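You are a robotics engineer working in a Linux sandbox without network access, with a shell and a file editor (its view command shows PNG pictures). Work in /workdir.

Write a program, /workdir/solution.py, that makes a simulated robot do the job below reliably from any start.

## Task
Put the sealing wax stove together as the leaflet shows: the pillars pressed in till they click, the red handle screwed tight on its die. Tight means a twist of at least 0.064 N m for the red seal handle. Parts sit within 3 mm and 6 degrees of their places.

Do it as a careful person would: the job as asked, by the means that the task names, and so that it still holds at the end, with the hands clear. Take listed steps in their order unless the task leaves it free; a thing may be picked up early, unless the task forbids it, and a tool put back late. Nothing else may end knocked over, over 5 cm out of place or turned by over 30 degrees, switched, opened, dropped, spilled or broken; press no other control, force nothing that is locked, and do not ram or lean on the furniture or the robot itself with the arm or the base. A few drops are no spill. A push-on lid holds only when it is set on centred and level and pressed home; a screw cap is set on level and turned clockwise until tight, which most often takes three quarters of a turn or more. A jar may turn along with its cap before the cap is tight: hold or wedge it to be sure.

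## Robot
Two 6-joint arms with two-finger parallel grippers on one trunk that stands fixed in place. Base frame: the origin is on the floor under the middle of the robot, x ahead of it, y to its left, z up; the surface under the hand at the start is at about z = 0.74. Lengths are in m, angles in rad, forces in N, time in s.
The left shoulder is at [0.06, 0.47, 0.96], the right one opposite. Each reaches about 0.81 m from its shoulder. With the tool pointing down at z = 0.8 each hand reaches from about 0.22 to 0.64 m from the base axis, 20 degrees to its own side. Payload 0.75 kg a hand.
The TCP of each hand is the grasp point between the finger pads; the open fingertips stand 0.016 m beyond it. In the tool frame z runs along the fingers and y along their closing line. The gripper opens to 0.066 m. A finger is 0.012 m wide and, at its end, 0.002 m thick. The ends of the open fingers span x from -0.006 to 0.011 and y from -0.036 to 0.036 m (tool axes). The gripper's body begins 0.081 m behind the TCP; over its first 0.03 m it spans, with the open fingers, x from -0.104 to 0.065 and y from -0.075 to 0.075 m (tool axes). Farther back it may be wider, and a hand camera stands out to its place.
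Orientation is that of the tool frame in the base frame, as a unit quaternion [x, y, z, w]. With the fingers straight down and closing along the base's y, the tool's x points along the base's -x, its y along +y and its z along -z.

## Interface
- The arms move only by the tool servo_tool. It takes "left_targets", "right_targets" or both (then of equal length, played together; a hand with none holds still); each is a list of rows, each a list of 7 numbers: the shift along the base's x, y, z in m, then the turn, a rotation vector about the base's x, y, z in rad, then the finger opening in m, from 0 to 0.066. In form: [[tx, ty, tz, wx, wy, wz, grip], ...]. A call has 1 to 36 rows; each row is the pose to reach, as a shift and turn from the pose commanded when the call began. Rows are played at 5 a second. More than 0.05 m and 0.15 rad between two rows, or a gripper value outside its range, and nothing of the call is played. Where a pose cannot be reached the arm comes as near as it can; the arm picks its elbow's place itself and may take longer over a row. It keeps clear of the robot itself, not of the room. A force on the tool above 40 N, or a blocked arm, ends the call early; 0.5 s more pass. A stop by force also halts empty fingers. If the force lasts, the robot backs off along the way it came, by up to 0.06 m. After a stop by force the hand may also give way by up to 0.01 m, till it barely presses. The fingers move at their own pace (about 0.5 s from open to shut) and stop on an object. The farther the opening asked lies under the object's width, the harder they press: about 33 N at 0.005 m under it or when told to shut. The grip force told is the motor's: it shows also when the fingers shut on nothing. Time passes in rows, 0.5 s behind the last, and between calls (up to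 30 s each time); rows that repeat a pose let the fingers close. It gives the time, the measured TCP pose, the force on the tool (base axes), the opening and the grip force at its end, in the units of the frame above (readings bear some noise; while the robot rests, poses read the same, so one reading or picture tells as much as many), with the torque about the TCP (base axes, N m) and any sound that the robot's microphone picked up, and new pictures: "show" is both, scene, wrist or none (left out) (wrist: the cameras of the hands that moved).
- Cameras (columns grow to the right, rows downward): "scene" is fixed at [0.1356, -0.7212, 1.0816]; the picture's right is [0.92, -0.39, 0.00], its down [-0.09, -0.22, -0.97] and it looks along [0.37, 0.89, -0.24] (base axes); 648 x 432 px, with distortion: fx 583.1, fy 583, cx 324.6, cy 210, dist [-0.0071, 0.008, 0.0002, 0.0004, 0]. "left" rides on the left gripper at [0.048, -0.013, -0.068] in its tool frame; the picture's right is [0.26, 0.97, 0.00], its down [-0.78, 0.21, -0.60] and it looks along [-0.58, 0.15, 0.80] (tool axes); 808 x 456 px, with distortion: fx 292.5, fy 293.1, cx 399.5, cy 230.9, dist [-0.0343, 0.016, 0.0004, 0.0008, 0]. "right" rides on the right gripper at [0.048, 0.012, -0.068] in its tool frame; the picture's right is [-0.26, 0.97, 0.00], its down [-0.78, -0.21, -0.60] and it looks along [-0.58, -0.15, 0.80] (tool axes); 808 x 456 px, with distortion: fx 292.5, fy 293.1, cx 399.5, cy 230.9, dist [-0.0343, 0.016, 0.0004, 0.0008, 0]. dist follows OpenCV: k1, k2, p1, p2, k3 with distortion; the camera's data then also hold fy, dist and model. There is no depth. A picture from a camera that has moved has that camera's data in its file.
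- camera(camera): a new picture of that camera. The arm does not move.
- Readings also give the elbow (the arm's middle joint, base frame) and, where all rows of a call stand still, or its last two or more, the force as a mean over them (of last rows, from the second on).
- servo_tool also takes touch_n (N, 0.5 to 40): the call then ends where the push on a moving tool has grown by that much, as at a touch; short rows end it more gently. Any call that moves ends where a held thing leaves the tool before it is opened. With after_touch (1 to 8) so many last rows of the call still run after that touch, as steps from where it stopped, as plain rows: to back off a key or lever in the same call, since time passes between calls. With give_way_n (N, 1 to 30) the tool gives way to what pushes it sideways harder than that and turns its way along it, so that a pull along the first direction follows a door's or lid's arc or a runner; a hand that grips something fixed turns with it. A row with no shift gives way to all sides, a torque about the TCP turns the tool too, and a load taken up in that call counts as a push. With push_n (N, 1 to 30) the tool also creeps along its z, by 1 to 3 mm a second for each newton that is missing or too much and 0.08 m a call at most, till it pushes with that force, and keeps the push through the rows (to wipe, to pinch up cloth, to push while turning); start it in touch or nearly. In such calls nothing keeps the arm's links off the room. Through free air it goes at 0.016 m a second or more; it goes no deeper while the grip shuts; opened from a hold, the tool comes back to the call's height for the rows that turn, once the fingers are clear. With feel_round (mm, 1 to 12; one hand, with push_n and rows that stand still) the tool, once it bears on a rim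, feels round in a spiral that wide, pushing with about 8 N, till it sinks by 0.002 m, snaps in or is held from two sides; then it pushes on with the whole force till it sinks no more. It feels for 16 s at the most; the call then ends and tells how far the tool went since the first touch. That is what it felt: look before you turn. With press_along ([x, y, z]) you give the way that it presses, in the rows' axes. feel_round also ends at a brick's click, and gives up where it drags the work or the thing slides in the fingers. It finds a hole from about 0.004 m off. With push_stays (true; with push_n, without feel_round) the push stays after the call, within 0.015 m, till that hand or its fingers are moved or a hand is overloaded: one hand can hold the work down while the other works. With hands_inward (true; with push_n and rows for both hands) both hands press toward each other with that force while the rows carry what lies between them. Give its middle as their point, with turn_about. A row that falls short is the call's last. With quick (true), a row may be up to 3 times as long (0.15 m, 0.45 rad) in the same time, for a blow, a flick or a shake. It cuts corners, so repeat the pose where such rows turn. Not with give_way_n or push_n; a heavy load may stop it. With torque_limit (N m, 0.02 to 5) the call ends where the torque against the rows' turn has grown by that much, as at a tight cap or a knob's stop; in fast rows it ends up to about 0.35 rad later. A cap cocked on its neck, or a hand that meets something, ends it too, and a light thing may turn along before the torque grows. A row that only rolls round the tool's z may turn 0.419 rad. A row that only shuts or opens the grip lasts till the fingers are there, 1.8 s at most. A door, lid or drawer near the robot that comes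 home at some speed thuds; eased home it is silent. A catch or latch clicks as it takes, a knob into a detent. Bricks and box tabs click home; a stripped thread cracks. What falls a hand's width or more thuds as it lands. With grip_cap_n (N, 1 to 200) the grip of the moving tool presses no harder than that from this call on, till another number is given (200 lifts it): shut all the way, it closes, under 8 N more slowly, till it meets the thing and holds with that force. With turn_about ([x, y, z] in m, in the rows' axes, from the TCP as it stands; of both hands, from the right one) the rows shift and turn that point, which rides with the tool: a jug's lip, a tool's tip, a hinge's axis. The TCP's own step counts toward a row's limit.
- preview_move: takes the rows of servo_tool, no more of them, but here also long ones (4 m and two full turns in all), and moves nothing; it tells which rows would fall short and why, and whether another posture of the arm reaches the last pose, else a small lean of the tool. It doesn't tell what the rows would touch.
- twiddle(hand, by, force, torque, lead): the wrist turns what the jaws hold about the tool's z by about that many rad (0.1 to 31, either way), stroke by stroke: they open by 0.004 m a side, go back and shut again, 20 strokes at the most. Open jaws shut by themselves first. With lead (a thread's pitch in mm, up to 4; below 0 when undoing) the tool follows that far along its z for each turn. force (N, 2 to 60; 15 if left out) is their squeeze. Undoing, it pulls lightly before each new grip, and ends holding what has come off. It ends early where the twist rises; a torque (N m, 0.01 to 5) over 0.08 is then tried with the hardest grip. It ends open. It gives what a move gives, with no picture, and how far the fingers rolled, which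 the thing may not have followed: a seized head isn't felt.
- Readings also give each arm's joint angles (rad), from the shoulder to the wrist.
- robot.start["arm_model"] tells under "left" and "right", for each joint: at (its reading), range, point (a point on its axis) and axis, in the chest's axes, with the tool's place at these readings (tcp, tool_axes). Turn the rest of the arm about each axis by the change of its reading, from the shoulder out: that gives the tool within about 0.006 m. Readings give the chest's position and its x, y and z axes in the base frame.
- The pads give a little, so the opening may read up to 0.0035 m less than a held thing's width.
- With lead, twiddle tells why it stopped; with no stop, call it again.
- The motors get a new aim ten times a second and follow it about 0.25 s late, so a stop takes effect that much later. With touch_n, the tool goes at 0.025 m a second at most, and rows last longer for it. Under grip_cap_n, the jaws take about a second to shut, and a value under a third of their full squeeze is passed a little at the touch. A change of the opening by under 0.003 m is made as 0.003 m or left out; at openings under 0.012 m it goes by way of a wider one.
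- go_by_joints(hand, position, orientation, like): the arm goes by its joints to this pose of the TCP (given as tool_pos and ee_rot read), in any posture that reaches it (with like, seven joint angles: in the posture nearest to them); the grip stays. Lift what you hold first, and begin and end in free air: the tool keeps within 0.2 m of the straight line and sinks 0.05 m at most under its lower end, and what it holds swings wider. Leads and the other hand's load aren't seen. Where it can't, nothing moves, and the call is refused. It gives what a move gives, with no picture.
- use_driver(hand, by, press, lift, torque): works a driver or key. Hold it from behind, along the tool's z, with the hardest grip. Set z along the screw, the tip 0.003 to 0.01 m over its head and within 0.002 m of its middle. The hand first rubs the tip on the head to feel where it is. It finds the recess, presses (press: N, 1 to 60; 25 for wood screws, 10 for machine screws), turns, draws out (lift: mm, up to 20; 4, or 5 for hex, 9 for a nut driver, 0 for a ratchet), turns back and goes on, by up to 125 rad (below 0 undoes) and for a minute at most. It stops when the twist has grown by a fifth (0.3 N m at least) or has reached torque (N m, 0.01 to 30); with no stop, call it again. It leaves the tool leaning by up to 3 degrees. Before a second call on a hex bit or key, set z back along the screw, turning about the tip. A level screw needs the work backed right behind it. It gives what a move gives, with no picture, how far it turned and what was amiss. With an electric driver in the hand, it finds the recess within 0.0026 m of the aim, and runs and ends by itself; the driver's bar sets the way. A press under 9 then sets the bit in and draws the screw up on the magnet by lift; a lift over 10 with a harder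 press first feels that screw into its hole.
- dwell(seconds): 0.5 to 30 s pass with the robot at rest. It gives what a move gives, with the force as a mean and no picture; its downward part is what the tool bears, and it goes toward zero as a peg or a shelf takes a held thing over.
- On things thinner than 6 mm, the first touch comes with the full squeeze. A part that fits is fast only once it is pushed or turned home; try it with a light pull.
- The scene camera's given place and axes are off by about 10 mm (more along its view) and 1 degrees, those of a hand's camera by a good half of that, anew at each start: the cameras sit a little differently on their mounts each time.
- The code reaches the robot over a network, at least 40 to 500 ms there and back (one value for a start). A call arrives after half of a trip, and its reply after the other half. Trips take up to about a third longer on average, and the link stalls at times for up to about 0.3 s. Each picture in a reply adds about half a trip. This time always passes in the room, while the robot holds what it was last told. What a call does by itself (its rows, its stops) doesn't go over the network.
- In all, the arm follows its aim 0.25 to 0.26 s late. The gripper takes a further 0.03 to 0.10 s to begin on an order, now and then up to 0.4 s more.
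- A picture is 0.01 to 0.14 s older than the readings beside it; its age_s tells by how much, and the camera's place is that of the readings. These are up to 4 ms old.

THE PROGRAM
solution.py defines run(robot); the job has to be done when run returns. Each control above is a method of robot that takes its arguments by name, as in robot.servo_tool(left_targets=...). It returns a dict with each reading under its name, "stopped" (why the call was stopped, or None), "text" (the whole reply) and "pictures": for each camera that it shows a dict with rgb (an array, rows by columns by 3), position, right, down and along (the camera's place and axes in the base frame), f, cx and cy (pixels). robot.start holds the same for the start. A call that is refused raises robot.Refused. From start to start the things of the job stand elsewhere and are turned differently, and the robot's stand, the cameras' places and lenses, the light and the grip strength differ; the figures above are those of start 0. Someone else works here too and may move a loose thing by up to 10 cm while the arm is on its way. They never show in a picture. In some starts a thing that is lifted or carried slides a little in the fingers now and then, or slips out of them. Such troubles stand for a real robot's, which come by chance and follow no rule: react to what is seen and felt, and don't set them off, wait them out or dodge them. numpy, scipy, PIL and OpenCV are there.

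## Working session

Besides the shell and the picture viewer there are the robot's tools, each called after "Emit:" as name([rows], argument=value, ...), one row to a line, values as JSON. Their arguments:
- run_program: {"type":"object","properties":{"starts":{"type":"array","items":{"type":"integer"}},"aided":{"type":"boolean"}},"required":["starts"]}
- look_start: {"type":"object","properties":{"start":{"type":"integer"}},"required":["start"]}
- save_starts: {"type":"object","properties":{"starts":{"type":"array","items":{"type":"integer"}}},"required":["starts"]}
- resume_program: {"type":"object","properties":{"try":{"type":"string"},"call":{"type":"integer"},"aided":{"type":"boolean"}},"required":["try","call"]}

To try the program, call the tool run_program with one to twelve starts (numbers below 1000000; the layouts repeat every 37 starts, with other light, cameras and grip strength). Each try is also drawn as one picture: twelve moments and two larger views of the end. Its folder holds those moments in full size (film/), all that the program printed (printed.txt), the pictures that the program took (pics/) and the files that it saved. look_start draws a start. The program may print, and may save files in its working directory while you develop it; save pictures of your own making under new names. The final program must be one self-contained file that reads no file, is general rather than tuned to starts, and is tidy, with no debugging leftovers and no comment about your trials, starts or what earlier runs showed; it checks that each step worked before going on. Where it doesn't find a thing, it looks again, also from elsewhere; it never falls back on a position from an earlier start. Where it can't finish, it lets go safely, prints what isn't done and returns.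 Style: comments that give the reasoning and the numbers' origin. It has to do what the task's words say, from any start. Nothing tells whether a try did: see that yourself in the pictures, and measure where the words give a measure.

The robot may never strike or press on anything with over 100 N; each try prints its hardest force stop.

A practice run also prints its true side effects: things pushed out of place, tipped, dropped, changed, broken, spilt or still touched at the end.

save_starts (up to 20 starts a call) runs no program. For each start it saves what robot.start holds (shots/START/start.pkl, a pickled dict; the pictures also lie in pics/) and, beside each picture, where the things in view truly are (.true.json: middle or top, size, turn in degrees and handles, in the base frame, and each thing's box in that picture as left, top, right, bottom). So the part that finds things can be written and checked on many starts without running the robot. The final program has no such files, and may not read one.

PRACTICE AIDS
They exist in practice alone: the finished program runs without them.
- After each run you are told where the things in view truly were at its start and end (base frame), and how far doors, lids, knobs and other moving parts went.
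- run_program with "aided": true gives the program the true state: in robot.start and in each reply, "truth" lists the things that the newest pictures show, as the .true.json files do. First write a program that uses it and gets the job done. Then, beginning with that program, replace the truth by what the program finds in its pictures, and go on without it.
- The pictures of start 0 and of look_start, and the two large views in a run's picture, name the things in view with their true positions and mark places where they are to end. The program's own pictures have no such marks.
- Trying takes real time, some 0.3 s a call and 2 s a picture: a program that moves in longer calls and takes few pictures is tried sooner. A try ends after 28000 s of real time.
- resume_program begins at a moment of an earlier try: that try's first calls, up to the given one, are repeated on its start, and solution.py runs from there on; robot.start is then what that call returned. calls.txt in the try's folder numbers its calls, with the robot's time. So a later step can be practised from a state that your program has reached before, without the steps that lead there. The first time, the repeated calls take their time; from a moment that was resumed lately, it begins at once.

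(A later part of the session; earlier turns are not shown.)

```bash
cd /workdir/dev; cat m_plan.py m_scene.py
```

```text
from m_find import *
# -------------------------------------------------------- ways to hold a part

PINCH = np.array([2.6, 0, 12]) * MM  # where the pads bear: 4 mm behind the fingertips
BRUSH = -2.5 * MM  # the least clearance that is put up with


def pinches(place, width, leans, bearings=(0,), sides=(0,), depths=(0,), spare=9, dislike=0.0):
    """Tool poses in a part's frame, with the width, the opening to go round it, and how little each is liked.

    The fingers pinch at a place (mm), close across a bearing, and lean from the
    part's axis, the camera on the low side at a positive lean.  `sides` tilts
    the closing line, for a lying round grip; `depths` sends the fingers deeper.
    """
    poses, costs = [], []
    for bearing, lean, side, depth in product(bearings, leans, sides, depths):
        R = turn_about(0, side * DEG) @ leaning(bearing * DEG, lean * DEG)
        poses.append(pose(np.multiply(place, MM) - R @ (PINCH - depth * MM * EZ), R))
        costs.append(dislike + abs(depth - depths[0]) / 3)
    ones = np.ones(len(poses))
    return np.array(poses), ones * width * MM, ones * min((width + 2 * spare) * MM, OPEN), np.array(costs)


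class Kind:
    """What goes for all parts of one kind; lengths are given in mm.

    entry: how far above its seat it meets its fit; drop: how far above it is let go;
    turns, length: how often it looks the same about its axis, and end for end;
    rests: how it may lie on a flat top, as its origin's height and its tilt, the usual way first;
    key, colour: the point by which it is spotted, and the colour there;
    askew: from how many degrees off its seat it is set anew.
    """

    def __init__(self, name, entry, drop, turns, grasps, rests, key, colour, force=200, length=None, askew=8):
        self.name, self.force, self.solids, self.askew = name, force, shape_of(name), askew * DEG
        self.entry, self.drop, self.key, self.colour = entry * MM, drop * MM, np.multiply(key, MM), colour
        self.turns, self.round = pose(R=turn_z(np.arange(turns) * 2 * np.pi / turns)), turns > 4
        if length:
            self.turns = np.vstack([self.turns, pose(length * MM * EZ, turn_y(np.pi)) @ self.turns])
        self.grasps, self.widths, self.gapes, self.dislike = (np.concatenate(a) for a in zip(*grasps))
        self.points = Body(name, self.solids).outline()
        self.rests = []
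        for height, tilt in rests:
            T = pose(height * MM * EZ, turn_y(tilt * DEG))
            X = apply(T, self.points)
            self.rests.append(shifted(T, (X.min(0) + X.max(0)) * (-0.5, -0.5, 0)))

    def turn_between(self, A, B):
        """The angle between two poses of such a part, not counting a round one's turn about its axis."""
        return angle(A[:3, 2], B[:3, 2]) if self.round else norm(rotvec(A @ inv(B)))


def kinds():
    """Each kind has its usual pinches, and less liked ones that need less room, for awkward places."""
    steep, any_lean, coarse = range(-40, 60, 5), range(-70, 125, 5), range(-70, 125, 10)
    tea_light = [pinches((0, 0, 13), 38, any_lean), pinches((0, 0, 15), 38, coarse, depths=(-1,), spare=5, dislike=2)]
    pillar = [pinches((0, 0, 27), 11.8, any_lean, depths=(0, -2)), pinches((0, 0, 40), 11.8, coarse, depths=(-2,), spare=4, dislike=2)]
    hob = [pinches((0, 0, 2.5), 56, steep, depths=(0, -2)), pinches((0, 0, 5), 56, steep, depths=(-2,), dislike=2)]
    spoon = [pinches((x, 0, 16.1), 11.9, steep, (0, 180), range(-35, 36, 5), (0, -2), dislike=dislike)
             for x, dislike in ((52, 0), (90, 1.5))]
    die = [pinches((0, 0, 13), 23.6, any_lean), pinches((0, 0, 14), 23.6, any_lean, depths=(-1,), spare=5, dislike=1.5),
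           pinches((0, 0, 24.5), 7.9, range(10, 50, 5), range(0, 90, 15), dislike=3)]
    # At a lean of -30 the camera looks along the handle, and the bulb hides the foot that has to meet the stud.
    end_on, across = range(-40, -15, 5), [*range(-120, -55, 10), *range(60, 125, 10)]
    handle = [pinches((0, 0, 52), 27, [lean for lean in any_lean if lean not in end_on], depths=(2, 0)),
              pinches((0, 0, 52), 27, end_on, depths=(2, 0), dislike=2.5),
              pinches((0, 0, 52), 27, across, (0, 2.5, 5, 7.5, 10, 12.5), depths=(-1, -3.5), spare=4, dislike=1.5)]
    table = [
        # The cup is thin aluminium: 10 N holds its 15 g and leaves no dent.
        Kind("tea light", 10, 5.5, 24, tea_light, [(0, 0), (19, 90)], (0, 0, 20), "odd", force=10, askew=10),
        Kind("pillar", 8, 2, 24, pillar, [(5.9, 90), (2, 65), (1.5, 35), (0, 0)], (0, 0, 30), "odd", length=60,
             askew=10),
        Kind("hob", 8, 1, 4, hob, [(0, 0)], (20, 0, 5), "odd", length=5),
        Kind("spoon", 10, 2.5, 1, spoon, [(0.9, 6.5)], (0, 0, 11), "red", askew=4.5),
        Kind("die", 10, 5.5, 4, die, [(0, 0), (11.8, 90)], (0, 0, 12), "odd", askew=10),
        Kind("handle", 9, 6, 24, handle, [(8.3, 83.8)], (0, 0, 50), "red")]
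    return {kind.name: kind for kind in table}


class Part(Body):
    """A part of the kit.  `seat` is its place in the base's frame."""

    def __init__(self, kind, seat, T=None):
        super().__init__(kind.name, kind.solids, T)
        self.kind, self.seat = kind, seat
        self.known, self.handled, self.seated = T is not None, False, False
        self.not_at = []  # where it was thought to be, but a close look didn't find it


def room(X, bodies):
    """How far each point is from the nearest of these bodies, up to 5 cm."""
    gap = np.full(len(X), 0.05)
    for body in bodies:
        local = apply(inv(body.T), X)
        for s in body.bulk:
            near = ((local - s.centre) ** 2).sum(1) < (s.span + 0.05) ** 2
            if near.any():
                gap[near] = np.minimum(gap[near], s.distance(local[near]))
    return gap


def clearance(T, opening, bodies):
    """The hand's room to spare beyond its errors: 1 mm at the tips, 8 mm at its body."""
    X = hand_skin(opening)
    return (room(apply(T, X), bodies) - np.interp(X[:, 2], (-70 * MM, 16 * MM), (8 * MM, 1 * MM))).min()


def crowding(T, opening, bodies):
    """A cost for a tight approach along the fingers to this pose; infinite if it collides.

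    Where nothing else will do, a fingertip may brush something: the soft arm gives way.
    """
    spare = clearance(T, opening, bodies)
    if spare > BRUSH:
        spare = min(spare, clearance(backed(T, 0.02), opening, bodies), clearance(backed(T, 0.05), opening, bodies))
    return 2 * max(0.0, 1 - spare / (4 * MM)) ** 2 + 3 * (spare < 0) if spare > BRUSH else np.inf


def pose_costs(hand, T, floor):
    """Quick costs of many tool poses; infinite if the hand's body is on the floor or the deck.

    Besides the arm's strain, a level closing line counts, and a lean of about
    15 degrees with the camera on the low side, where it sees a part's foot.
    """
    x, z = (T[..., k, :3] @ HAND_CORNERS.T + T[..., k, 3:] for k in (0, 2))
    on_deck = (x < (DECK[0][1] + 8) * MM) & (z < (DECK[2][1] + 8) * MM)
    fine = (z.min(-1) > floor + 8 * MM) & ~on_deck.any(-1) & (np.abs(T[..., 2, 1]) < 0.65)
    T, costs = T[fine], np.full(fine.shape, np.inf)
    lean, side = np.arctan2(-T[:, 2, 0], -T[:, 2, 2]) / DEG, np.arcsin(T[:, 2, 1]) / DEG
    cost = hand.strain(T) + ((lean - 15) / 50) ** 2 + (np.clip(lean - 50, 0, None) / 15) ** 2 + (side / 20) ** 2
    # The way in has to be within reach too, and a pose near one that went wrong is liked less.
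    cost += np.minimum(hand.strain(T @ pose(-0.05 * EZ)), 6) / 3
    for bad in hand.bad_poses:
        cost += np.abs((T - bad) * (1, 1, 1, 10)).max((1, 2)) < 0.25
    costs[fine] = cost
    return costs


def cheapest(costs, extra, tries=150):
    """The index for which costs + extra(index) is least; extra is slow and never negative."""
    best, least = None, np.inf
    for k in np.argsort(costs, axis=None)[:tries]:
        index = np.unravel_index(k, costs.shape)
        if costs[index] + 0.2 >= least:
            break
        total = costs[index] + extra(*index)
        if total < least:
            best, least = index, total
    return best, least


def grasp_costs(hand, kind, T, floor):
    """The tool poses that hold a part at T, by its turn and by grasp, and their quick costs."""
    tools = T @ kind.turns[:, None] @ kind.grasps
    return tools, pose_costs(hand, tools, floor)


class Transfer:
    """The best way for one hand to take a part from one pose to another.

    The part, taken as turned by `turn` (which leaves it the same), is held by `grasp`.
    """

    def __init__(self, hand, kind, start, goal, bodies, floor):
        self.hand, self.goal = hand, goal
        (picks, pick_costs), (places, place_costs) = (grasp_costs(hand, kind, T, floor) for T in (start, goal))
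        least = pick_costs.min(0) + place_costs.min(0)

        def pick(g):
            return cheapest(pick_costs[:, g], lambda k: crowding(picks[k, g], kind.gapes[g], bodies), 8)

        def place(g):
            return cheapest(place_costs[:, g], lambda k: crowding(places[k, g], kind.widths[g] + 0.010, bodies), 8)

        def extra(g):
            cost = pick(g)[1]
            return cost + place(g)[1] - least[g] if cost < np.inf else cost

        best, self.cost = cheapest(least + kind.dislike, extra)
        if best is not None:
            self.grasp, self.width, self.gape = kind.grasps[best], kind.widths[best], kind.gapes[best]
            self.turn = kind.turns[pick(*best)[0]]
from m_plan import *
# ------------------------------------------------------- where everything is

SEARCH_MARGIN = 200  # mm round the felt: parts lie up to 100 mm off it, and may be moved as far again


def refit(body, views, blockers, cov, tries=0, reaches=(10, 5, 3, 2), pivot=None):
    """Fit a body to these views, with cov for how far off it may be; `tries` random starts widen the search."""
    def sample(view):
        return visible_edges(view, [body], blockers, 3)

    pivot = body.middle if pivot is None else pivot
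    starts = [body.T] + (likely_poses(views, sample, body, cov, pivot, 2.5, tries) if tries else [])
    return best_fit(views, sample, body, starts, cov, reaches, pivot)


def stands_out(view, part):
    """The share of the part's outline that is filled with odd colours, less that of a ring 3 to 7 mm round it."""
    uv = view.project(apply(part.T, part.kind.points))
    lo, hi = (np.clip(a, 0, (view.width - 1, view.height - 1)).astype(int) // 2 for a in (uv.min(0) - 20, uv.max(0) + 20))
    at = np.stack(np.meshgrid(np.arange(lo[0], hi[0] + 1), np.arange(lo[1], hi[1] + 1)), -1).reshape(-1, 2)
    at = at[view.shows(2 * at)]
    X, odd = view.eye + view.rays(2 * at), view.odd[at[:, 1], at[:, 0]]
    inside, near, far = (part.blocks(view.eye, X, grow * MM) for grow in (0, 3, 7))
    return odd[inside].sum() / max(inside.sum(), 1) - odd[far & ~near].sum() / max((far & ~near).sum(), 1)


class Scene:
    """The board, the base and the parts, all in the robot's base frame."""

    def __init__(self, work):
        self.work, self.floor = work, work[2, 3] - 2 * MM
        self.fixed = fixtures()
        for body in self.fixed:
            body.T = work
        self.rack = next(body for body in self.fixed if body.name == "rack")
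        self.ground = Body("ground", [Box((-900, 900), (-900, 900), (-99, TABLE)), Box(*FELT, (-99, 0))], work)
        self.deck = Body("deck", [Box(*DECK)])
        self.base = Body("base", base_shape(), work)
        self.leaflet = None
        kind = kinds()

        def at(x, y, z, turn=0.0):
            return pose(np.multiply((x, y, z), MM), turn_z(turn))

        sx, sy = STOVE
        self.tea_light = Part(kind["tea light"], at(sx, sy, 8))
        self.pillars = [Part(kind["pillar"], at(sx + x, sy + y, BASE_TOP - 8), work @ at(*slot, 3))
                        for (x, y), slot in zip(CORNERS, RACK_SLOTS)]
        self.hob = Part(kind["hob"], at(sx, sy, 62), work @ at(*HOB_RAILS, 12))
        self.spoon = Part(kind["spoon"], at(sx, sy, 56.6, -np.pi / 2))
        self.die = Part(kind["die"], at(*POCKET, 8))
        self.handle = Part(kind["handle"], at(*POCKET, 8 + 17.6))
        self.parts = [self.tea_light, *self.pillars, self.hob, self.spoon, self.die, self.handle]

    def things(self, but=None):
        """All that stands on the ground, as far as its place is known."""
        bodies = self.fixed[1:] + [self.base, self.leaflet] + [p for p in self.parts if p.known]
        return [b for b in bodies if b is not None and b is not but]

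    def obstacles(self, but=None):
        return [self.ground, self.deck] + self.things(but)

    def free_spots(self, part):
        """Level poses on the felt, 5 cm from its rim and 8 cm apart, as far from other things as may be."""
        (x0, x1), (y0, y1) = FELT
        X = np.array([(x, y, 0) for x in range(x0 + 50, x1 - 49, 15) for y in range(y0 + 50, y1 - 49, 15)]) * MM
        gaps, spots = room(apply(self.work, X), self.things(part)), []
        for k in np.argsort(-gaps, kind="stable"):
            if gaps[k] > 0.03 and all(norm(X[k] - spot) > 0.08 for spot in spots):
                spots.append(X[k])
        return [self.work @ pose(spot) for spot in spots]

    def level(self, T):
        """The pose on the felt with the place and heading of T."""
        T = inv(self.work) @ T
        return self.work @ pose((*T[:2, 3], 0), turn_z(np.arctan2(T[1, 0], T[0, 0])))

    def off_felt(self, X):
        """How far (mm) these points lie outside the felt's outline; below 0 inside."""
        x, y, _ = np.moveaxis(apply(inv(self.work), X) / MM, -1, 0)
        return np.max([FELT[0][0] - x, x - FELT[0][1], FELT[1][0] - y, y - FELT[1][1]], axis=0)

    def tops(self):
        """The rack, the base's slab and the hob on its pillars: wide enough for a part to come to lie on."""
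        return [Body(body.name, body.bulk[:1], body.T) for body in [self.rack, self.base] + [self.hob] * self.hob.seated]

    def patches(self, view):
        """Patches of pixels, by colour, that belong neither to the ground nor to a thing whose place is known."""
        uv = np.stack(np.meshgrid(np.arange(0, view.width, 2), np.arange(0, view.height, 2)), -1)
        green, blue, bright = (picture[::2, ::2] for picture in tints(view))
        X = view.on_level(uv, self.floor)
        off = self.off_felt(X)
        odd = seen = view.shows(uv) & (bright > 40) & (off < SEARCH_MARGIN)
        # Each ground with where it surely shows and where it may.
        grounds = [(off < -10, off < 10), ((off > 10) & (off < 100), off > -10)]
        grounds += [[top.blocks(view.eye, X.reshape(-1, 3), grow * MM).reshape(off.shape) for grow in (-3, 2)]
                    for top in self.tops()]
        for k, (surely, maybe) in enumerate(grounds):
            for in_front, _ in grounds[max(k + 1, 2):]:
                surely = surely & ~in_front
            if (seen & surely).any():
                # Shadows shift the tints by up to 0.1 and 0.2; an overexposed red tells nothing.
                dg, db = (tint - np.median(tint[seen & surely]) for tint in (green, blue))
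                clipped = np.clip(dg, 0, None) * (bright > 245)
                odd = odd & ~(maybe & (np.hypot((dg - clipped) / 0.13, (db - clipped) / 0.22) < 1))
        on_hob = grounds[-1][0] & self.hob.seated
        for body in self.things():
            rest = Body(body.name, body.bulk[body.name in [top.name for top in self.tops()]:], body.T)
            odd[odd] &= ~rest.blocks(view.eye, X[odd], 2 * MM) | on_hob[odd]
        view.odd, view.field, found = odd, edge_field(view, 2), {}
        for colour, mask in (("odd", odd), ("red", odd & (green < -0.5))):
            count, label = cv2.connectedComponents(cv2.morphologyEx(mask.astype(np.uint8), cv2.MORPH_OPEN, np.ones((3, 3))))
            # Parts cover from 3 to 35 square cm.
            patches = [uv[label == k] for k in range(1, count)]
            found[colour] = [p for p in patches if 1e-4 < 4 * view.pixel_area(X[p[:, 1] // 2, p[:, 0] // 2]).sum() < 6e-3]
        return found

    def settle(self, part, eye):
        """One picture hardly tells how far off a part is: slide it along the sight line till it rests."""
        sight = part.middle - eye
        for _ in range(3):
            gap = room(apply(part.T, part.kind.points), [self.ground] + self.things(part)).min()
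            part.T = shifted(part.T, sight * np.clip(gap, -0.01, 0.01) / abs(sight[2]))

    def match(self, view, part, patch):
        """Lay the part on a patch of pixels every way it can rest; gives the best pose and its quality, 0 to 2."""
        kind, fits = part.kind, []
        under = view.on_level(patch.mean(0, keepdims=True), self.floor)
        level = max([self.work[2, 3] + TABLE * MM * (self.off_felt(under)[0] > 0)]
                    + [apply(top.T, top.bulk[0].hi)[2] for top in self.tops() if top.blocks(view.eye, under)[0]])
        for rest in kind.rests:
            arm = np.linalg.norm((apply(rest, kind.points) - apply(rest, kind.key))[:, :2], axis=1).max()
            keys, tries = view.on_level(patch[::1 + len(patch) // 150], level + apply(rest, kind.key)[2]), []
            # Headings are tried so close that no end of it moves by over 7 mm between them.
            for R in turn_z(np.linspace(0, 2 * np.pi, int(2 * np.pi * arm / (7 * MM)), endpoint=False)) @ rest[:3, :3]:
                part.T = pose(keys.mean(0) - R @ kind.key, R)
                X, T = part.edges(view.eye, 3 * MM)
                shown = ~part.blocks(view.eye, X)
                scores = field_scores(view, view.field, X[shown] + (keys - keys.mean(0))[:, None], T[shown]) / shown.sum()
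                tries.append((scores.max(), pose(keys[scores.argmax()] - R @ kind.key, R)))
            unlikely = 0.3 * (rest is not kind.rests[0] and not part.handled)
            for _, part.T in sorted(tries, key=lambda t: -t[0])[:3]:
                for _ in range(2):
                    fit = refit(part, [view], self.things(part), spread((4, 4, 2), (10, 10, 8)), reaches=(5, 3, 2))
                    self.settle(part, view.eye)
                doubts = sum(norm(part.middle - p) < 0.02 for p in part.not_at)
                fits.append((fit.share + stands_out(view, part) - unlikely - 0.25 * doubts, part.T))
        return max(fits, key=lambda f: f[0])

    def scan(self, view):
        """Seek the lost parts in a view, the surest match first; returns where a closer look may find one.

        Seen whole, a part scores 1.2 to 1.9; other things stay under 1.35 from afar and 1.1 from near.
        """
        lost = [part for part in self.parts if not part.known]
        view.matches = []
        if not lost:
            return []
        patches, before = self.patches(view), [part.T for part in lost]
        matches = [(*self.match(view, part, patch), part, patch) for part in lost for patch in patches[part.kind.colour]]
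        hints = []
        for quality, T, part, patch in sorted(matches, key=lambda m: -m[0]):
            sights = view.eye + view.rays(patch)
            if part.known or any(p.known and p.blocks(view.eye, sights, 2 * MM).mean() > 0.5 for p in lost):
                continue
            part.T = T
            whole = view.shows(view.project(apply(T, part.kind.points))).mean() > 0.85
            part.known = whole and quality > np.interp(norm(part.middle - view.eye), (0.22, 0.3, 0.42, 0.5), (1.15, 1.4, 1.4, 2))
            view.matches.append((part.name, quality, whole, part.known, part.middle))
            if quality > 0.8:
                hints.append((quality, part, part.middle))
        for part, T in zip(lost, before):
            part.T = part.T if part.known else T
        return hints

    def find_leaflet(self, views):
        """It stands behind the board, and its paper is bluer than the table but not green like the felt."""
        length, half, slope = LEAFLET
        sheet, seen = rot(-slope * EY), []
        for view in views:
            rays, tint = sampled(view, np.dstack(tints(view)), 8)
            green, blue, _ = tint.T
            paper = (green < 0.06) & (blue > np.median(blue[green < 0.06]) + 0.15)
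            seen.append((view.eye, rays, np.where(paper, 1, -0.5)))
        guess, sigma = apply(self.work, np.multiply((170, 40, TABLE), MM)), np.array([0.04, 0.1, 8 * DEG])

        def score(d):
            R, total = turn_z(d[:, 2]) @ sheet, -((d / sigma) ** 2).sum(1)
            for eye, rays, worth in seen:
                e, r = (eye - guess - d * (1, 1, 0))[:, None] @ R, rays @ R
                x, y = (e[..., k] - e[..., 2] * r[..., k] / np.minimum(r[..., 2], -1e-3) for k in (0, 1))
                total += ((x > 0) & (x < length * MM) & (np.abs(y) < half * MM)) @ worth
            return total

        d = evolve(score, sigma, count=400)
        leaflet = Body("leaflet", leaflet_shape(), pose(guess + d * (1, 1, 0), turn_z(d[2])))
        fit = refit(leaflet, views, self.things(), spread((5, 8, 0.1), (0.01, 0.01, 1.5)))
        leaflet.debug = fit, score(d[None])[0]
        self.leaflet = leaflet

    def follow_base(self, view, far=False):
        """Refit the base, which may have been nudged or, if `far`, moved; False if it isn't there."""
        base, before = self.base, self.base.T
        stages = [(0, 3, 1), (1500, 10, 4)] + [(20000, 50, 15)] * far
        for tries, shift, turn in stages:
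            base.T = self.level(before)
            fit = refit(base, [view], self.things(base), spread((shift, shift, 1.5), (0.4, 0.4, turn)), tries)
            view.base_fit = fit
            if fit.count >= 60 and fit.share > 0.55:
                for part in self.parts:
                    if part.seated:
                        part.T = base.T @ inv(before) @ part.T
                return True
            if fit.count < 60 and not (far or tries):
                # Too little of it shows to tell.
                base.T = before
                return True
        base.T = before
        return False

    def miss(self, part):
        """The part's offset from its seat, in the base's frame, and how far it is tilted or turned from it."""
        T = inv(self.base.T) @ part.T
        seat = self.seat_like(part)
        foot = inv(seat) @ part.seat[:, 3]
        return (T @ foot - part.seat[:, 3])[:3], part.kind.turn_between(T, seat)

    def seat_like(self, part):
        """The part's seat in the base's frame, in the one of its like turns that is nearest to how it now lies."""
        seats = part.seat @ part.kind.turns
        return seats[(seats[:, :3, :3] * (inv(self.base.T) @ part.T)[:3, :3]).sum((1, 2)).argmax()]
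```

```bash
cd /workdir/dev; cat m_work.py
```

```text
from m_scene import *
# ------------------------------------------------- taking and setting parts

TABLE_MIDDLE = np.array([0.52, 0.06, 0.747])  # the middle of what both arms reach, at the felt's height


class Trouble(Exception):
    """A step didn't go as it should; the text says what was seen or felt."""


class Worker:
    """The two hands at work in the scene."""

    def __init__(self, robot):
        self.robot = robot
        self.hands = [Hand(robot, "left"), Hand(robot, "right")]
        self.scene, self.busy, self.view = None, None, None

    # ---- looking

    def look(self, hand):
        """A new picture, by which the hand, the base and a held part are placed anew."""
        scene, part = self.scene, hand.held
        if part:
            part.T = hand.T @ hand.hold
        view = hand.picture()
        hand.locate(view, scene.fixed, scene.things())
        if part:
            self.look_in_hand(hand, view)
        view.misses_base, self.view = not scene.follow_base(view), view
        return view

    def look_at(self, p, distance, aside=0.0):
        """Look at a point with whichever free hand gets there more easily, from about this far."""
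        options = [(hand, T, cost + 10 * more + 0.3 * (hand is not self.busy))
                   for hand, more in product(self.hands, (0, 0.05, 0.1, 0.15)) if not hand.held
                   for T, cost in zip(*hand.viewpoints(p, distance + more, aside))]
        bodies = self.scene.obstacles()
        best, _ = cheapest(np.array([cost for _, _, cost in options]),
                           lambda k: 0 if clearance(options[k][1], OPEN, bodies) > 0.02 else np.inf)
        if best is None:
            return None
        hand, T, _ = options[best[0]]
        self.travel(hand, T, OPEN)
        return self.look(hand)

    def find_board(self):
        """Each hand looks down on its own half of the table; together they place the board."""
        guess, sightings, views = pose(TABLE_MIDDLE), [], []
        for hand in self.hands[::-1]:
            side = np.sign(hand.chain.shoulder[1])
            for x, y, distance in ((-0.1, 0.2, 0.34), (-0.04, 0.14, 0.38), (-0.14, 0.14, 0.38), (-0.04, 0.26, 0.38)):
                poses, costs = hand.viewpoints(TABLE_MIDDLE + (x, side * y, 0), distance)
                hand.swing([hand.joints_for(poses[costs.argmin()], np.zeros(6))], grip=OPEN)
                if hand.calibrate():
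                    view = hand.picture()
                    camera = camera_over_board(view, guess)
                    if camera is not None:
                        sightings.append((hand, camera))
                        views.append(view)
                        break
            else:
                raise Trouble("the %s hand's camera doesn't find the project board" % hand.name)
        self.scene = scene = Scene(place_board(sightings, guess))
        for (hand, camera), view in zip(sightings, views):
            hand.error.allow_turn(scene.work[:3, 3], 1 * DEG)
            hand.locate(view, scene.fixed, scene.things(), scene.work @ camera)
            scene.follow_base(view)
        scene.find_leaflet(views)
        return views

    def search(self, views, near=None):
        """Find all lost parts: in these views, then by looking where they most likely are."""
        scene, views = self.scene, list(views)
        x, y = (np.arange(a - SEARCH_MARGIN, b + SEARCH_MARGIN, 25) for a, b in FELT)
        cells = apply(scene.work, np.stack(np.meshgrid(x, y, [0]), -1).reshape(-1, 3) * MM)
        gaps = np.linalg.norm(cells[:, None] - cells, axis=2)
        away = scene.off_felt(cells).clip(0) * MM if near is None else np.linalg.norm(cells - near, axis=1)
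        chance, hints, tried = np.exp(-away / 0.05), [], []
        for look in range(18):
            for view in filter(None, views):
                hints += scene.scan(view)
                # A cell counts as searched where it shows with its neighbours, so that a part there shows whole.
                shown = view.shows(view.project(cells)) & (np.linalg.norm(cells - view.eye, axis=1) < 0.5)
                for body in scene.things():
                    shown &= ~body.blocks(view.eye, cells + 0.02 * EZ)
                chance[shown] *= 0.4
                chance[~((gaps < 0.04) @ ~shown)] *= 0.1
            if all(part.known for part in scene.parts):
                return
            done = tried + [part.middle for part in scene.parts if part.known and not part.seated]
            hints = [(quality, part, p) for quality, part, p in hints
                     if not part.known and all(norm(p - q) > 0.03 for q in done)]
            if hints and look % 3 < 2:
                tried.append(max(hints, key=lambda hint: hint[0])[2])
                views = [self.look_at(tried[-1], 0.18)]
            else:
                spot = ((gaps < 0.07) @ chance).argmax()
                views = [self.look_at(cells[spot], 0.26, (0, 0.5, 0, -0.5)[look % 4])]
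                chance[gaps[spot] < 0.07] *= 0.5
        raise Trouble("the %s is not to be found" % next(part.name for part in scene.parts if not part.known))

    def look_in_hand(self, hand, view):
        """Parts slide along the pads and swivel about the closing line; the spoon also rolls about its stem."""
        part, turn, pinch = hand.held, np.kron(np.eye(2), hand.T[:3, :3]), apply(hand.T, PINCH)
        stem, fits = np.r_[0, 0, 0, part.T[:3, 0]] * (part is self.scene.spoon), []
        for tries, slide, swivel in ((0, 2, 4), (1500, 5, 12), (5000, 8, 30)):
            part.T = hand.T @ hand.hold
            cov = turn @ spread((slide, 0.7, slide), (1.5, swivel, 2 + slide / 2)) @ turn.T
            cov += (swivel * DEG) ** 2 * np.outer(stem, stem)
            fit = refit(part, [view], self.scene.things(part), cov, tries, pivot=pinch)
            fits.append((fit.share - 0.05 * len(fits), part.T, fit))
            if fit.share > 0.65:
                break
        share, T, view.held_fit = max(fits, key=lambda f: f[0])
        if share > 0.4:
            hand.hold = inv(hand.T) @ T
        part.T = hand.T @ hand.hold

    def sight(self, hand, part):
        """Look at a part that isn't held.  If it isn't about where it was thought, it counts as lost."""
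        view, before, fits = self.look(hand), part.T, []
        for tries, cov in ((0, spread(3, 5)), (1500, spread((8, 8, 3), (10, 10, 15)))):
            part.T = before
            fit = refit(part, [view], self.scene.things(part), cov, tries)
            fits.append((fit.share * (fit.count > 30) - 0.05 * len(fits), part.T, fit))
            if fits[-1][0] > 0.65:
                break
        share, T, view.part_fit = max(fits, key=lambda f: f[0])
        part.known = share > 0.4
        part.T = T if part.known else before
        if part.kind.round:
            # Its turn about its axis can't be seen, so that is kept as it was.
            part.T = pose(part.T[:3, 3], turn_onto(before[:3, 2], part.T[:3, 2]) @ before[:3, :3])
        return part.known

    def find_base(self):
        """The base isn't where it was: look for it from farther off."""
        for distance, aside in ((0.25, 0), (0.35, 0), (0.3, 0.5), (0.3, -0.5)):
            view = self.look_at(self.scene.base.middle, distance, aside)
            if view and self.scene.follow_base(view, far=True):
                return
        raise Trouble("the base is not to be found")

    # ---- going about

    def park_pose(self, hand):
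        side = np.sign(hand.chain.shoulder[1])
        return pose(hand.chain.shoulder + (0.2, -0.12 * side, 0.03), leaning(-0.55 * side, 0.1))

    def way_is_free(self, hand, stops):
        """Whether hand and load keep 25 mm from all things, or less only near the two ends."""
        X = hand_skin(hand.opening)[::3]
        if hand.held:
            X = np.vstack([X, apply(hand.hold, hand.held.kind.points[::3])])
        bodies = self.scene.obstacles(hand.held)
        path = np.vstack([np.linspace(a, b, 2 + int(np.abs(b - a).max() / 0.05)) for a, b in zip(stops, stops[1:])])
        clouds = [apply(nudged(hand.chain.forward(q), hand.error.at(q)), X) for q in path]
        ends = [(cloud, room(cloud, bodies).min()) for cloud in (clouds[0], clouds[-1])]
        for cloud in clouds:
            need = min(0.7 * gap - 1 * MM + 0.2 * norm(cloud[0] - end[0]) for end, gap in ends)
            if room(cloud, bodies).min() < min(need, 0.025):
                return False
        return True

    def travel(self, hand, T, grip=None):
        """Take a hand to a pose; the other first gets out of the way."""
        if hand is not self.busy:
            other = self.hands[hand is self.hands[0]]
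            self.swing(other, self.park_pose(other))
            self.busy = hand
        self.swing(hand, T, grip)

    def swing(self, hand, T, grip=None):
        """Swing to a pose, rising at the shoulder no more than it takes to pass over things."""
        goal, up = hand.joints_for(T, np.zeros(6)), -np.eye(6)[1]
        park = hand.joints_for(self.park_pose(hand), np.zeros(6))
        rises = [(0, 0), (0.07, 0), (0, 0.07), (0.07, 0.07), (0.15, 0), (0, 0.15), (0.15, 0.15), (0.25, 0.25)]
        for detour, (first, last) in product(([], [park]), rises):
            stops = [hand.q + first * up] * (first > 0) + detour + [goal + last * up] * (last > 0) + [goal]
            if self.way_is_free(hand, [hand.q] + stops):
                break
        hand.swing(stops, grip=grip)
        self.check(hand)

    def check(self, hand):
        """Raise Trouble if the held part is gone or the last move was cut short."""
        part = hand.held
        if part and hand.opening < 0.5 * hand.held_width:
            part.T, part.known, hand.held = hand.T @ hand.hold, False, None
            raise Trouble("the %s slipped out of the fingers" % part.name)
        if hand.reply["stopped"]:
            raise Trouble("the %s arm was stopped: %s" % (hand.name, hand.reply["stopped"]))

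    def move(self, hand, *waypoints, **options):
        hand.move(*waypoints, **options)
        self.check(hand)

    # ---- taking

    def transfer(self, part, start, goal):
        bodies = self.scene.obstacles(part)
        plans = [Transfer(hand, part.kind, start, goal, bodies, self.scene.floor) for hand in self.hands]
        return min(plans, key=lambda plan: plan.cost)

    def quick_costs(self, part, T):
        """By hand and grasp, how awkward it is to hold the part at T."""
        return np.array([grasp_costs(hand, part.kind, T, self.scene.floor)[1].min(0) for hand in self.hands])

    def places_aside(self, part):
        """Poses in which the part could lie on free felt, with quick costs of holding it there and of going on."""
        poses = [T @ pose(R=turn_z(a)) @ part.kind.rests[0] for T in self.scene.free_spots(part)
                 for a in np.arange(12) * 30 * DEG]
        bodies = self.scene.things(part)
        poses = np.array([T for T in poses if room(apply(T, part.kind.points), bodies).min() > 0.015])
        there = np.array([self.quick_costs(part, T) for T in poses]) + part.kind.dislike
        return poses, there, (there + self.quick_costs(part, self.seat_goal(part))).min((1, 2))

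    def plan(self, part):
        """Take the part straight to its seat if an arm can; else first lay it down anew."""
        seat = self.seat_goal(part)
        direct = self.transfer(part, part.T, seat)
        if direct.cost < 4:
            return direct, True
        poses, there, onward = self.places_aside(part)
        least = (there + self.quick_costs(part, part.T)).min((1, 2)) + onward
        best, cost = cheapest(least, lambda k: self.transfer(part, part.T, poses[k]).cost
                              + self.transfer(part, poses[k], seat).cost - least[k], 12)
        if cost + 1 < direct.cost:
            return self.transfer(part, part.T, poses[best]), False
        if direct.cost == np.inf:
            raise Trouble("no hand gets at the %s" % part.name)
        return direct, True

    def pick(self, part, plan):
        """Close in on a part, looking at each stage; False if the plan doesn't hold for what is then seen."""
        hand, grasp, part.T = plan.hand, plan.grasp, part.T @ plan.turn
        self.travel(hand, backed(part.T @ grasp, 0.07), plan.gape)
        # By stage: how far the part may turn out to lie off, and how near the hand must be to close.
        for stage, (slack, near) in enumerate(np.array([(15, 0), (8, 0), (8, 1.5), (8, 2), (8, 4)]) * MM):
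            before = part.T @ grasp
            if not self.sight(hand, part):
                part.not_at.append(part.middle)
                break
            T = part.T @ grasp
            if norm(change(before, T) * (1, 1, 1, .04, .04, .04)) > slack:
                break
            if (pose_costs(hand, T[None], self.scene.floor - 3 * MM)[0] > plan.cost + 1.5
                    or clearance(T, plan.gape, self.scene.obstacles(part)) < BRUSH - 1 * MM):
                hand.bad_poses.append(T)
                break
            # The pads are 10 mm wide, and closing evens out an error along their own line.
            if norm((inv(T) @ hand.T)[:3, 3] * (1, 0.5, 1)) < near:
                self.close_on(hand, part, plan)
                return True
            self.move(hand, backed(T, 0.022 * (stage == 0)), step=0.012 if stage else 0.025, free=stage < 2)
        else:
            hand.bad_poses.append(T)
        if stage:
            self.move(hand, backed(hand.T, 0.04), step=0.02)
        return False

    def close_on(self, hand, part, plan):
        hand.squeeze(0, part.kind.force)
        part.handled, part.seated = True, False
        # The pads give, so the opening reads up to 3.5 mm under the width.
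        if not -4.5 * MM < hand.opening - plan.width < 3 * MM:
            found = hand.opening
            self.let_go(hand, plan.gape)
            raise Trouble("the fingers shut to %.1f mm on the %s" % (found / MM, part.name))
        # Closing centres the part between the pads and squares it to them.
        hold, pinch = inv(hand.T) @ part.T, apply(plan.grasp, PINCH)
        square = rotvec(turn_onto(hold[:3, :3] @ plan.grasp[:3, 1], EY))
        hand.hold = nudged(hold, np.r_[-apply(hold, pinch)[1] * EY, square], apply(hold, pinch))
        hand.held, hand.held_width, hand.first_hold, part.not_at = part, plan.width, hand.hold, []

    def fetch(self, part):
        """Get the part into a hand in a way that lets it be seated, laying it down anew where needed."""
        for _ in range(8):
            if not part.known:
                self.search([self.view], part.middle)
            plan, direct = self.plan(part)
            if self.pick(part, plan):
                self.lift(plan.hand)
                self.look(plan.hand)
                if direct:
                    return plan.hand
                self.lay_aside(plan.hand)
        raise Trouble("the %s can't be got hold of" % part.name)

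    def lift(self, hand):
        T = hand.T
        self.move(hand, shifted(T, 0.012 * EZ), shifted(T, 0.04 * EZ), step=0.014, settle=False)

    def let_go(self, hand, opening, back=0.04):
        if hand.held:
            hand.held.T, hand.held = hand.T @ hand.hold, None
        hand.squeeze(opening)
        if back:
            hand.move(backed(hand.T, back), step=0.02, settle=False)

    # ---- setting

    def choose_turn(self, hand, goal):
        """Which of its like turns suits the part at this goal, as it now sits in the hand."""
        poses, bodies = goal @ hand.held.kind.turns @ inv(hand.hold), self.scene.obstacles(hand.held)
        best, _ = cheapest(pose_costs(hand, poses, self.scene.floor),
                           lambda k: crowding(poses[k], hand.held_width + 0.008, bodies), 12)
        if best is None:
            raise Trouble("the %s can't be set as it sits in the fingers" % hand.held.name)
        return hand.held.kind.turns[best]

    def seat_goal(self, part):
        return self.scene.base.T @ shifted(part.seat, part.kind.drop * EZ)

    def lay_aside(self, hand):
        """Lay the held part on the felt, if possible so that it can be taken from there to its seat."""
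        part, kind, floor = hand.held, hand.held.kind, self.scene.floor
        poses, _, onward = self.places_aside(part)
        tools, bodies = poses[:, None] @ kind.turns @ inv(hand.hold), self.scene.obstacles(part)

        def extra(k, turn):
            cost = crowding(tools[k, turn], hand.held_width + 0.012, bodies)
            return cost if cost == np.inf else cost + self.transfer(part, poses[k], self.seat_goal(part)).cost - onward[k]

        best, _ = cheapest(pose_costs(hand, tools, floor) + onward[:, None], extra, 40)
        self.set_down(hand, self.low_over_felt(hand) if best is None else tools[best])
        self.sight(hand, part)

    def low_over_felt(self, hand):
        """A tool pose with the held part, however it sits in the fingers, just above a free spot."""
        X = np.vstack([apply(hand.hold, hand.held.kind.points), hand_skin(hand.opening)])
        tools = np.array([pose(spot[:3, 3] - (X @ R[2]).min() * EZ + 1 * MM * EZ, R)
                          for spot in self.scene.free_spots(hand.held)
                          for R in leaning(hand.heading(spot[:3, 3]), np.arange(0, 50, 10) * DEG)])
        return tools[pose_costs(hand, tools, self.scene.floor).argmin()]

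    def set_down(self, hand, T):
        goal = T @ hand.hold
        self.travel(hand, shifted(T, 0.02 * EZ))
        self.look(hand)
        self.move(hand, goal @ inv(hand.hold), step=0.005, free=False)
        self.let_go(hand, hand.held_width + 0.012)

    def come_over(self, hand, part):
        """Bring the held part square over its seat, 25 mm above its fit; gives the seat in the turn that suits."""
        kind, base = part.kind, self.scene.base
        for _ in range(4):
            if kind.turn_between(hand.hold, hand.first_hold) > 2.5 * kind.askew:
                raise Trouble("the %s has swivelled too far in the fingers" % part.name)
            seat = part.seat @ self.choose_turn(hand, self.seat_goal(part))
            above = shifted(seat, (kind.entry + 25 * MM) * EZ)
            self.travel(hand, base.T @ above @ inv(hand.hold))
            if self.look(hand).misses_base:
                self.find_base()
            elif norm((base.T @ above - part.T)[:3, 3]) < 0.01 and kind.turn_between(base.T @ above, part.T) < 5 * DEG:
                return seat
        raise Trouble("the %s can't be brought over its place" % part.name)

    def lower_in(self, hand, part):
        """Bring the held part over its seat and feel it in.

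        The arm lands a millimetre or so off, about the play of these fits.  A
        part that lands on the rim tells by how much, and the next try aims off by that.
        In case the pictures mislead, the later tries spiral out to 3 mm.
        """
        kind, scene, aim, lag, seat = part.kind, self.scene, np.zeros(3), np.zeros(3), None

        def over(height):
            return scene.base.T @ shifted(seat, aim + (kind.entry + height * MM) * EZ) @ inv(hand.hold)

        for k in range(-1, 11):
            if seat is None:
                seat = self.come_over(hand, part)
                self.move(hand, over(5), step=0.01)
                self.look(hand)
            if scene.miss(part)[1] < 6 * DEG:
                if clearance(over(-4.5), hand.opening, scene.obstacles(part)) < BRUSH:
                    raise Trouble("the %s has slid too far in the fingers" % part.name)
                self.move(hand, over(3), over(-4.5), step=0.003, free=False)
                self.look(hand)
            off, turn = scene.miss(part)
            if turn >= 6 * DEG:
                # Setting it straight down here would drag it over the stove.
                self.move(hand, shifted(hand.T, 0.025 * EZ), step=0.01, settle=False)
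                seat = None
            elif off[2] < kind.entry - 2 * MM and norm(off[:2]) < 3.5 * MM:
                if off[2] > kind.drop + 1.5 * MM:
                    self.move(hand, over((kind.drop - kind.entry) / MM), step=0.003, free=False)
                return
            else:
                # Steps of the golden angle cover a disc evenly.
                lag += 0.7 * (off - aim - lag) * (1, 1, 0)
                aim = np.clip(np.sqrt(max(k, 0)) * MM * turn_z(2.4 * k) @ EX - lag, -5 * MM, 5 * MM)
        raise Trouble("the %s didn't go into its place" % part.name)
```

```bash
cd /workdir/dev; cat m_job.py
```

```text
from m_work import *
# ------------------------------------------------------------------ the job

CLICK = 1.5 * MM  # how far a standing pillar sinks as it clicks
PITCH = 1.33 * MM
THREAD = 3 * PITCH  # how far the handle sinks from being set on to being tight
STROKE_GAPE = 0.037  # 5 mm a side round the handle's bulb
# The pads slip on the bulb at about 0.0125 N m for each newton of grip.  16 N thus gives
# 0.2 N m, three times the twist asked for, and no more: the grip is the slip clutch.
STROKE_GRIP = 16
TIGHT = 0.064  # N m, as the task asks


class Assembler(Worker):
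    """The leaflet's steps, each checked before the next."""

    # ---- parts that only have to be set in their places

    def sits(self, hand, part, rise=0.0):
        """Look whether the part is in its place, where it may yet stand `rise` too high.

        Its recess leaves it a millimetre of play; on the rim it would stand 8 mm
        higher, or askew.  Pictures tell its place to 1 mm and its tilt to 3 degrees.
        """
        scene = self.scene
        part.T = scene.base.T @ shifted(scene.seat_like(part), np.clip(scene.miss(part)[0][2], 0, rise) * EZ)
        return self.sight(hand, part) and self.in_seat(part, rise)

    def in_seat(self, part, rise=0.0):
        off, turn = self.scene.miss(part)
        return part.known and norm(off[:2]) < 2.5 * MM and off[2] < rise + 3.5 * MM and turn < part.kind.askew

    def settled(self, hand, part, rise=0.0):
        """Whether the part is in its place; before giving up on it, it is looked at from another side."""
        if self.sits(hand, part, rise):
            return True
        first = part.T, part.known
        self.look_at(apply(self.scene.base.T @ part.seat, part.kind.key), 0.14, 0.4)
        if not self.sits(self.busy, part, rise) and not part.known:
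            part.T, part.known = first
        return self.in_seat(part, rise)

    def place(self, part):
        hand = self.fetch(part)
        self.lower_in(hand, part)
        self.let_go(hand, hand.held_width + 0.010)
        part.seated = self.settled(hand, part)
        if not part.seated:
            raise Trouble("the %s doesn't sit in its place" % part.name)

    # ---- pillars

    def fit_pillar(self, pillar):
        """Stand a pillar in its hole, unless it stands there already, and press it home."""
        if self.in_seat(pillar, CLICK):
            hand, R = self.pressing_hand(pillar)
        else:
            hand = self.fetch(pillar)
            hand.heard = ""
            self.lower_in(hand, pillar)
            self.let_go(hand, 0.022, 0)
            R = hand.T[:3, :3]
        self.press_home(hand, pillar, R)

    def pressing_hand(self, pillar):
        """Bring the better placed hand above a standing pillar; gives it and the tool's axes."""
        top = shifted(pillar.T, 0.02 * EZ)
        plan = self.transfer(pillar, top, top)
        if plan.cost == np.inf:
            raise Trouble("no hand gets at the pillar")
        T = top @ plan.turn @ plan.grasp
        self.travel(plan.hand, backed(T, 0.04), 0.022)
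        plan.hand.heard = ""
        return plan.hand, T[:3, :3]

    def press_home(self, hand, pillar, R):
        """Hold a standing pillar upright by its spigot and press on its shoulder till it clicks."""
        height, corner = 3.5, np.array([6.8 if R[2, 0] < 0 else -1.5, 0, 16]) * MM

        def shoulder(above=0.0):
            return apply(self.scene.base.T @ pillar.seat, (52 + above) * MM * EZ)

        self.move(hand, backed(pose(shoulder(height) - R @ corner, R), 0.006), step=0.015)
        for _ in range(4):
            if not self.sits(hand, pillar, CLICK):
                break
            self.move(hand, pose(shoulder(height) - R @ corner, R), step=0.004)
            hand.squeeze(0)
            if 3 * MM < hand.opening < 7 * MM:
                T = hand.centred(shoulder())
                self.bear_down(hand, shifted(T, (shoulder() - apply(T, corner)) * EZ))
            else:
                # Shut on the body is too low, shut on nothing too high.
                height += 1.5 if hand.opening > 7 * MM else -1.5
            hand.squeeze(0.018)
            if "snap" in hand.heard:
                pillar.T, pillar.seated = self.scene.base.T @ pillar.seat, True
                break
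            self.move(hand, backed(hand.T, 0.005), step=0.004)
        self.move(hand, backed(hand.T, 0.025), step=0.02, settle=False)
        if not pillar.seated:
            raise Trouble("a pillar didn't click")

    def bear_down(self, hand, T):
        """Press ever harder at this pose till something clicks, then ease off.

        The soft joints press the harder the farther the command lies beyond the
        touch.  They also give sideways, which tilts the pillar; the aim makes up for it.
        """
        q, way, aim = hand.joints_for(T, hand.q), np.eye(6)[1], np.zeros(3)
        for force in (4, 8, 12, 15, 18, 21, 24, 26, 28, 30, 30, 30):
            if hand.send([shifted(hand.commanded(q, way, -force * EZ), aim)]):
                return
            if "snap" in hand.heard:
                break
            aim -= (hand.T - T)[:3, 3] * (1, 1, 0)
        hand.send([shifted(hand.commanded(q, way * k, -force * k * EZ), aim * k) for k in (0.6, 0.3, 0)])

    # ---- the handle

    def round_handle(self, T, turn):
        """A tool pose carried clockwise round the upright handle's axis."""
        axis = self.scene.base.T @ self.scene.handle.seat
        return nudged(T, np.r_[0, 0, 0, -turn * EZ], axis[:3, 3])

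    def arc(self, T, first, last):
        return [self.round_handle(T, a) for a in np.linspace(first, last, 2 + int(abs(last - first) / 0.11))[1:]]

    def sweeps(self, hand, T):
        """Poses all round the handle, from T on, and how far the hand can turn from each."""
        scene, step = self.scene, 5 * DEG
        poses = np.array([self.round_handle(T, k * step) for k in range(72)])
        q, bodies = hand.chain.inverse(poses @ inv(hand.T) @ hand.read), scene.obstacles(scene.handle)
        # With the elbow bent by less than 0.6 rad the hand strays from its circle by several mm.
        fine = (hand.strain(poses) < 1.6) & (q[:, 2] - hand.chain.crank > 0.6) & (np.abs(q - np.roll(q, 1, 0)).max(1) < 0.3)
        fine[fine] = [clearance(P, STROKE_GAPE, bodies) > 1.5 * MM for P in poses[fine]]
        return poses, np.array([np.argmin(np.r_[np.roll(fine, -k), False]) - 1 for k in range(72)]) * step

    def plan_strokes(self):
        """The hand, first pose (in the base's frame) and sweep of the longest strokes; a steep hand is the steadier."""
        base, plans = self.scene.base.T, []
        for hand, lean in product(self.hands, range(10, 65, 5)):
            # Pinched this high, the fingertips pass over the end of the spoon.
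            poses, sweeps = self.sweeps(hand, base @ self.scene.handle.seat @ pinches((0, 0, 58), 0, [lean])[0][0])
            sweeps = np.minimum(sweeps, 150 * DEG)
            plans.append((sweeps.max() - 1.5 * lean * DEG, hand, inv(base) @ poses[sweeps.argmax()], sweeps.max()))
        _, hand, T, sweep = max(plans, key=lambda plan: plan[0])
        if sweep < 20 * DEG:
            raise Trouble("no hand has room to turn the handle")
        return hand, T, sweep

    def stroke(self, hand, sweep):
        """Carry the hand clockwise round the handle; gives the twist that it then feels.

        Of all the joints the wrist's roll has the least friction, so the twist is reckoned from that alone.
        """
        T = hand.centred((self.scene.base.T @ self.scene.handle.seat)[:3, 3])
        # One newton downward keeps the die on the floor of its pocket.
        self.move(hand, *self.arc(T, 0, sweep), settle=False, push=-EZ)
        return hand.read[:3, 2] @ hand.reply[hand.name + "_torque"] / hand.T[2, 2]

    def screw_tight(self, handle):
        """Turn the handle stroke by stroke till it is seen to sink no more and the pads are felt to slip on it."""
        hand, first, sweep = self.plan_strokes()
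        scene, grip, heights, twists = self.scene, STROKE_GRIP, [], []
        turn = int(np.ceil(2 * np.pi / sweep))  # strokes to a turn

        def ready():
            return shifted(scene.base.T @ first, 0.01 * EZ)

        def come_in():
            self.travel(hand, backed(ready(), 0.04), STROKE_GAPE)
            self.look(hand)
            self.move(hand, ready(), step=0.015)

        come_in()
        # Twice the thread's length allows for strokes that the handle doesn't follow.
        for _ in range(7 * turn):
            if not self.sits(hand, handle, THREAD):
                self.move(hand, backed(hand.T, 0.04))
                if not self.settled(hand, handle, THREAD):
                    raise Trouble("the handle doesn't stand on the die")
                come_in()
            heights.append(scene.miss(handle)[0][2])
            if len(heights) > turn and heights[-1 - turn] - heights[-1] < 0.45 * PITCH and heights[-1] < THREAD / 2:
                # The reading is off by up to 0.05 N m; strokes on the loose thread tell by how much.
                loose = [twist for twist, height in zip(twists, heights) if height > heights[-1] + PITCH] or [0.05]
                if np.median(twists[-turn:]) - np.median(loose) > TIGHT:
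                    self.move(hand, backed(hand.T, 0.04))
                    return
                # From 22 N on the pads would turn the whole base on the felt.
                grip = min(grip + 2, 20)
            self.move(hand, scene.base.T @ first, step=0.005)
            hand.squeeze(0, grip)
            twists.append(self.stroke(hand, sweep))
            hand.squeeze(STROKE_GAPE)
            # On the way back the free hand may sag by 7 mm, so it goes 10 mm higher.
            self.move(hand, self.round_handle(ready(), sweep), *self.arc(ready(), sweep, 0))
        raise Trouble("the handle didn't come tight")

    def fit_handle(self, handle):
        if not self.in_seat(handle, THREAD):
            hand = self.fetch(handle)
            self.lower_in(hand, handle)
            # A first turn, where there is room for it, catches the thread before the fingers open.
            sweep = min(self.sweeps(hand, hand.T)[1][0], 90 * DEG)
            if sweep > 0:
                self.stroke(hand, sweep)
            self.let_go(hand, STROKE_GAPE, 0.03)
        self.screw_tight(handle)
        handle.seated = True

    # ---- the whole

    def inspect(self):
        """Look from above whether the base and the loose parts on it are still in their places."""
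        scene = self.scene
        view = self.look_at(apply(scene.base.T, (0, 0, 0.05)), 0.18) or self.look(self.busy)
        if view.misses_base:
            self.find_base()
        # Under the handle the die hardly shows, and it can't leave without the handle.
        for part in [scene.hob, scene.spoon] + [scene.die] * (not self.in_seat(scene.handle, THREAD)):
            part.seated = part.seated and self.settled(self.busy, part)

    def recover(self, part):
        """After a mishap with this part: free the hand, and see how things stand."""
        hand = self.busy
        hand.bad_poses.append(hand.T)
        if hand.held:
            self.lift(hand)
            self.look(hand)
            self.lay_aside(hand)
        else:
            self.let_go(hand, max(hand.grip, min(hand.opening + 0.012, OPEN)), 0.03)
        self.inspect()
        # A part that was lost over its place may have fallen into it.
        if part and not part.known and norm(self.scene.miss(part)[0]) < 0.05:
            in_place = self.settled(self.busy, part, THREAD * (part is self.scene.handle))
            part.seated = in_place and part.name not in ("pillar", "handle")

    def assemble(self):
        """Do the first step that isn't done, over and over; eight mishaps at one step are the end."""
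        parts, mishaps, upset = self.scene.parts, Counter(), False
        steps = {"pillar": self.fit_pillar, "handle": self.fit_handle}
        while max(mishaps.values(), default=0) < 8:
            part = next((part for part in parts if not part.seated), None)
            try:
                if upset:
                    self.recover(part)
                    upset = False
                elif part:
                    steps.get(part.name, self.place)(part)
                else:
                    self.inspect()
                    if all(part.seated for part in parts):
                        return
                    raise Trouble("a part is no longer in its place")
            except (Trouble, self.robot.Refused) as trouble:
                print("Mishap:", trouble)
                mishaps[part] += 1
                upset = True

    def finish(self):
        """Put down whatever is still held and take both hands clear."""
        for hand in sorted(self.hands, key=lambda hand: hand is not self.busy):
            with suppress(Trouble, self.robot.Refused):
                if hand.held:
                    self.set_down(hand, self.low_over_felt(hand))
            with suppress(Trouble, self.robot.Refused):
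                if hand.held:
                    self.let_go(hand, OPEN)
                self.swing(hand, self.park_pose(hand))


def run(robot):
    worker = Assembler(robot)
    try:
        worker.search(worker.find_board())
        worker.assemble()
    except (Trouble, robot.Refused) as trouble:
        print("Giving up:", trouble)
    if worker.scene is None:
        print("Not done: nothing is assembled.")
        return
    worker.finish()
    missing = [part.name for part in worker.scene.parts if not part.seated]
    print("Not done: " + ", ".join(missing) + "." if missing else "The stove is assembled.")
```

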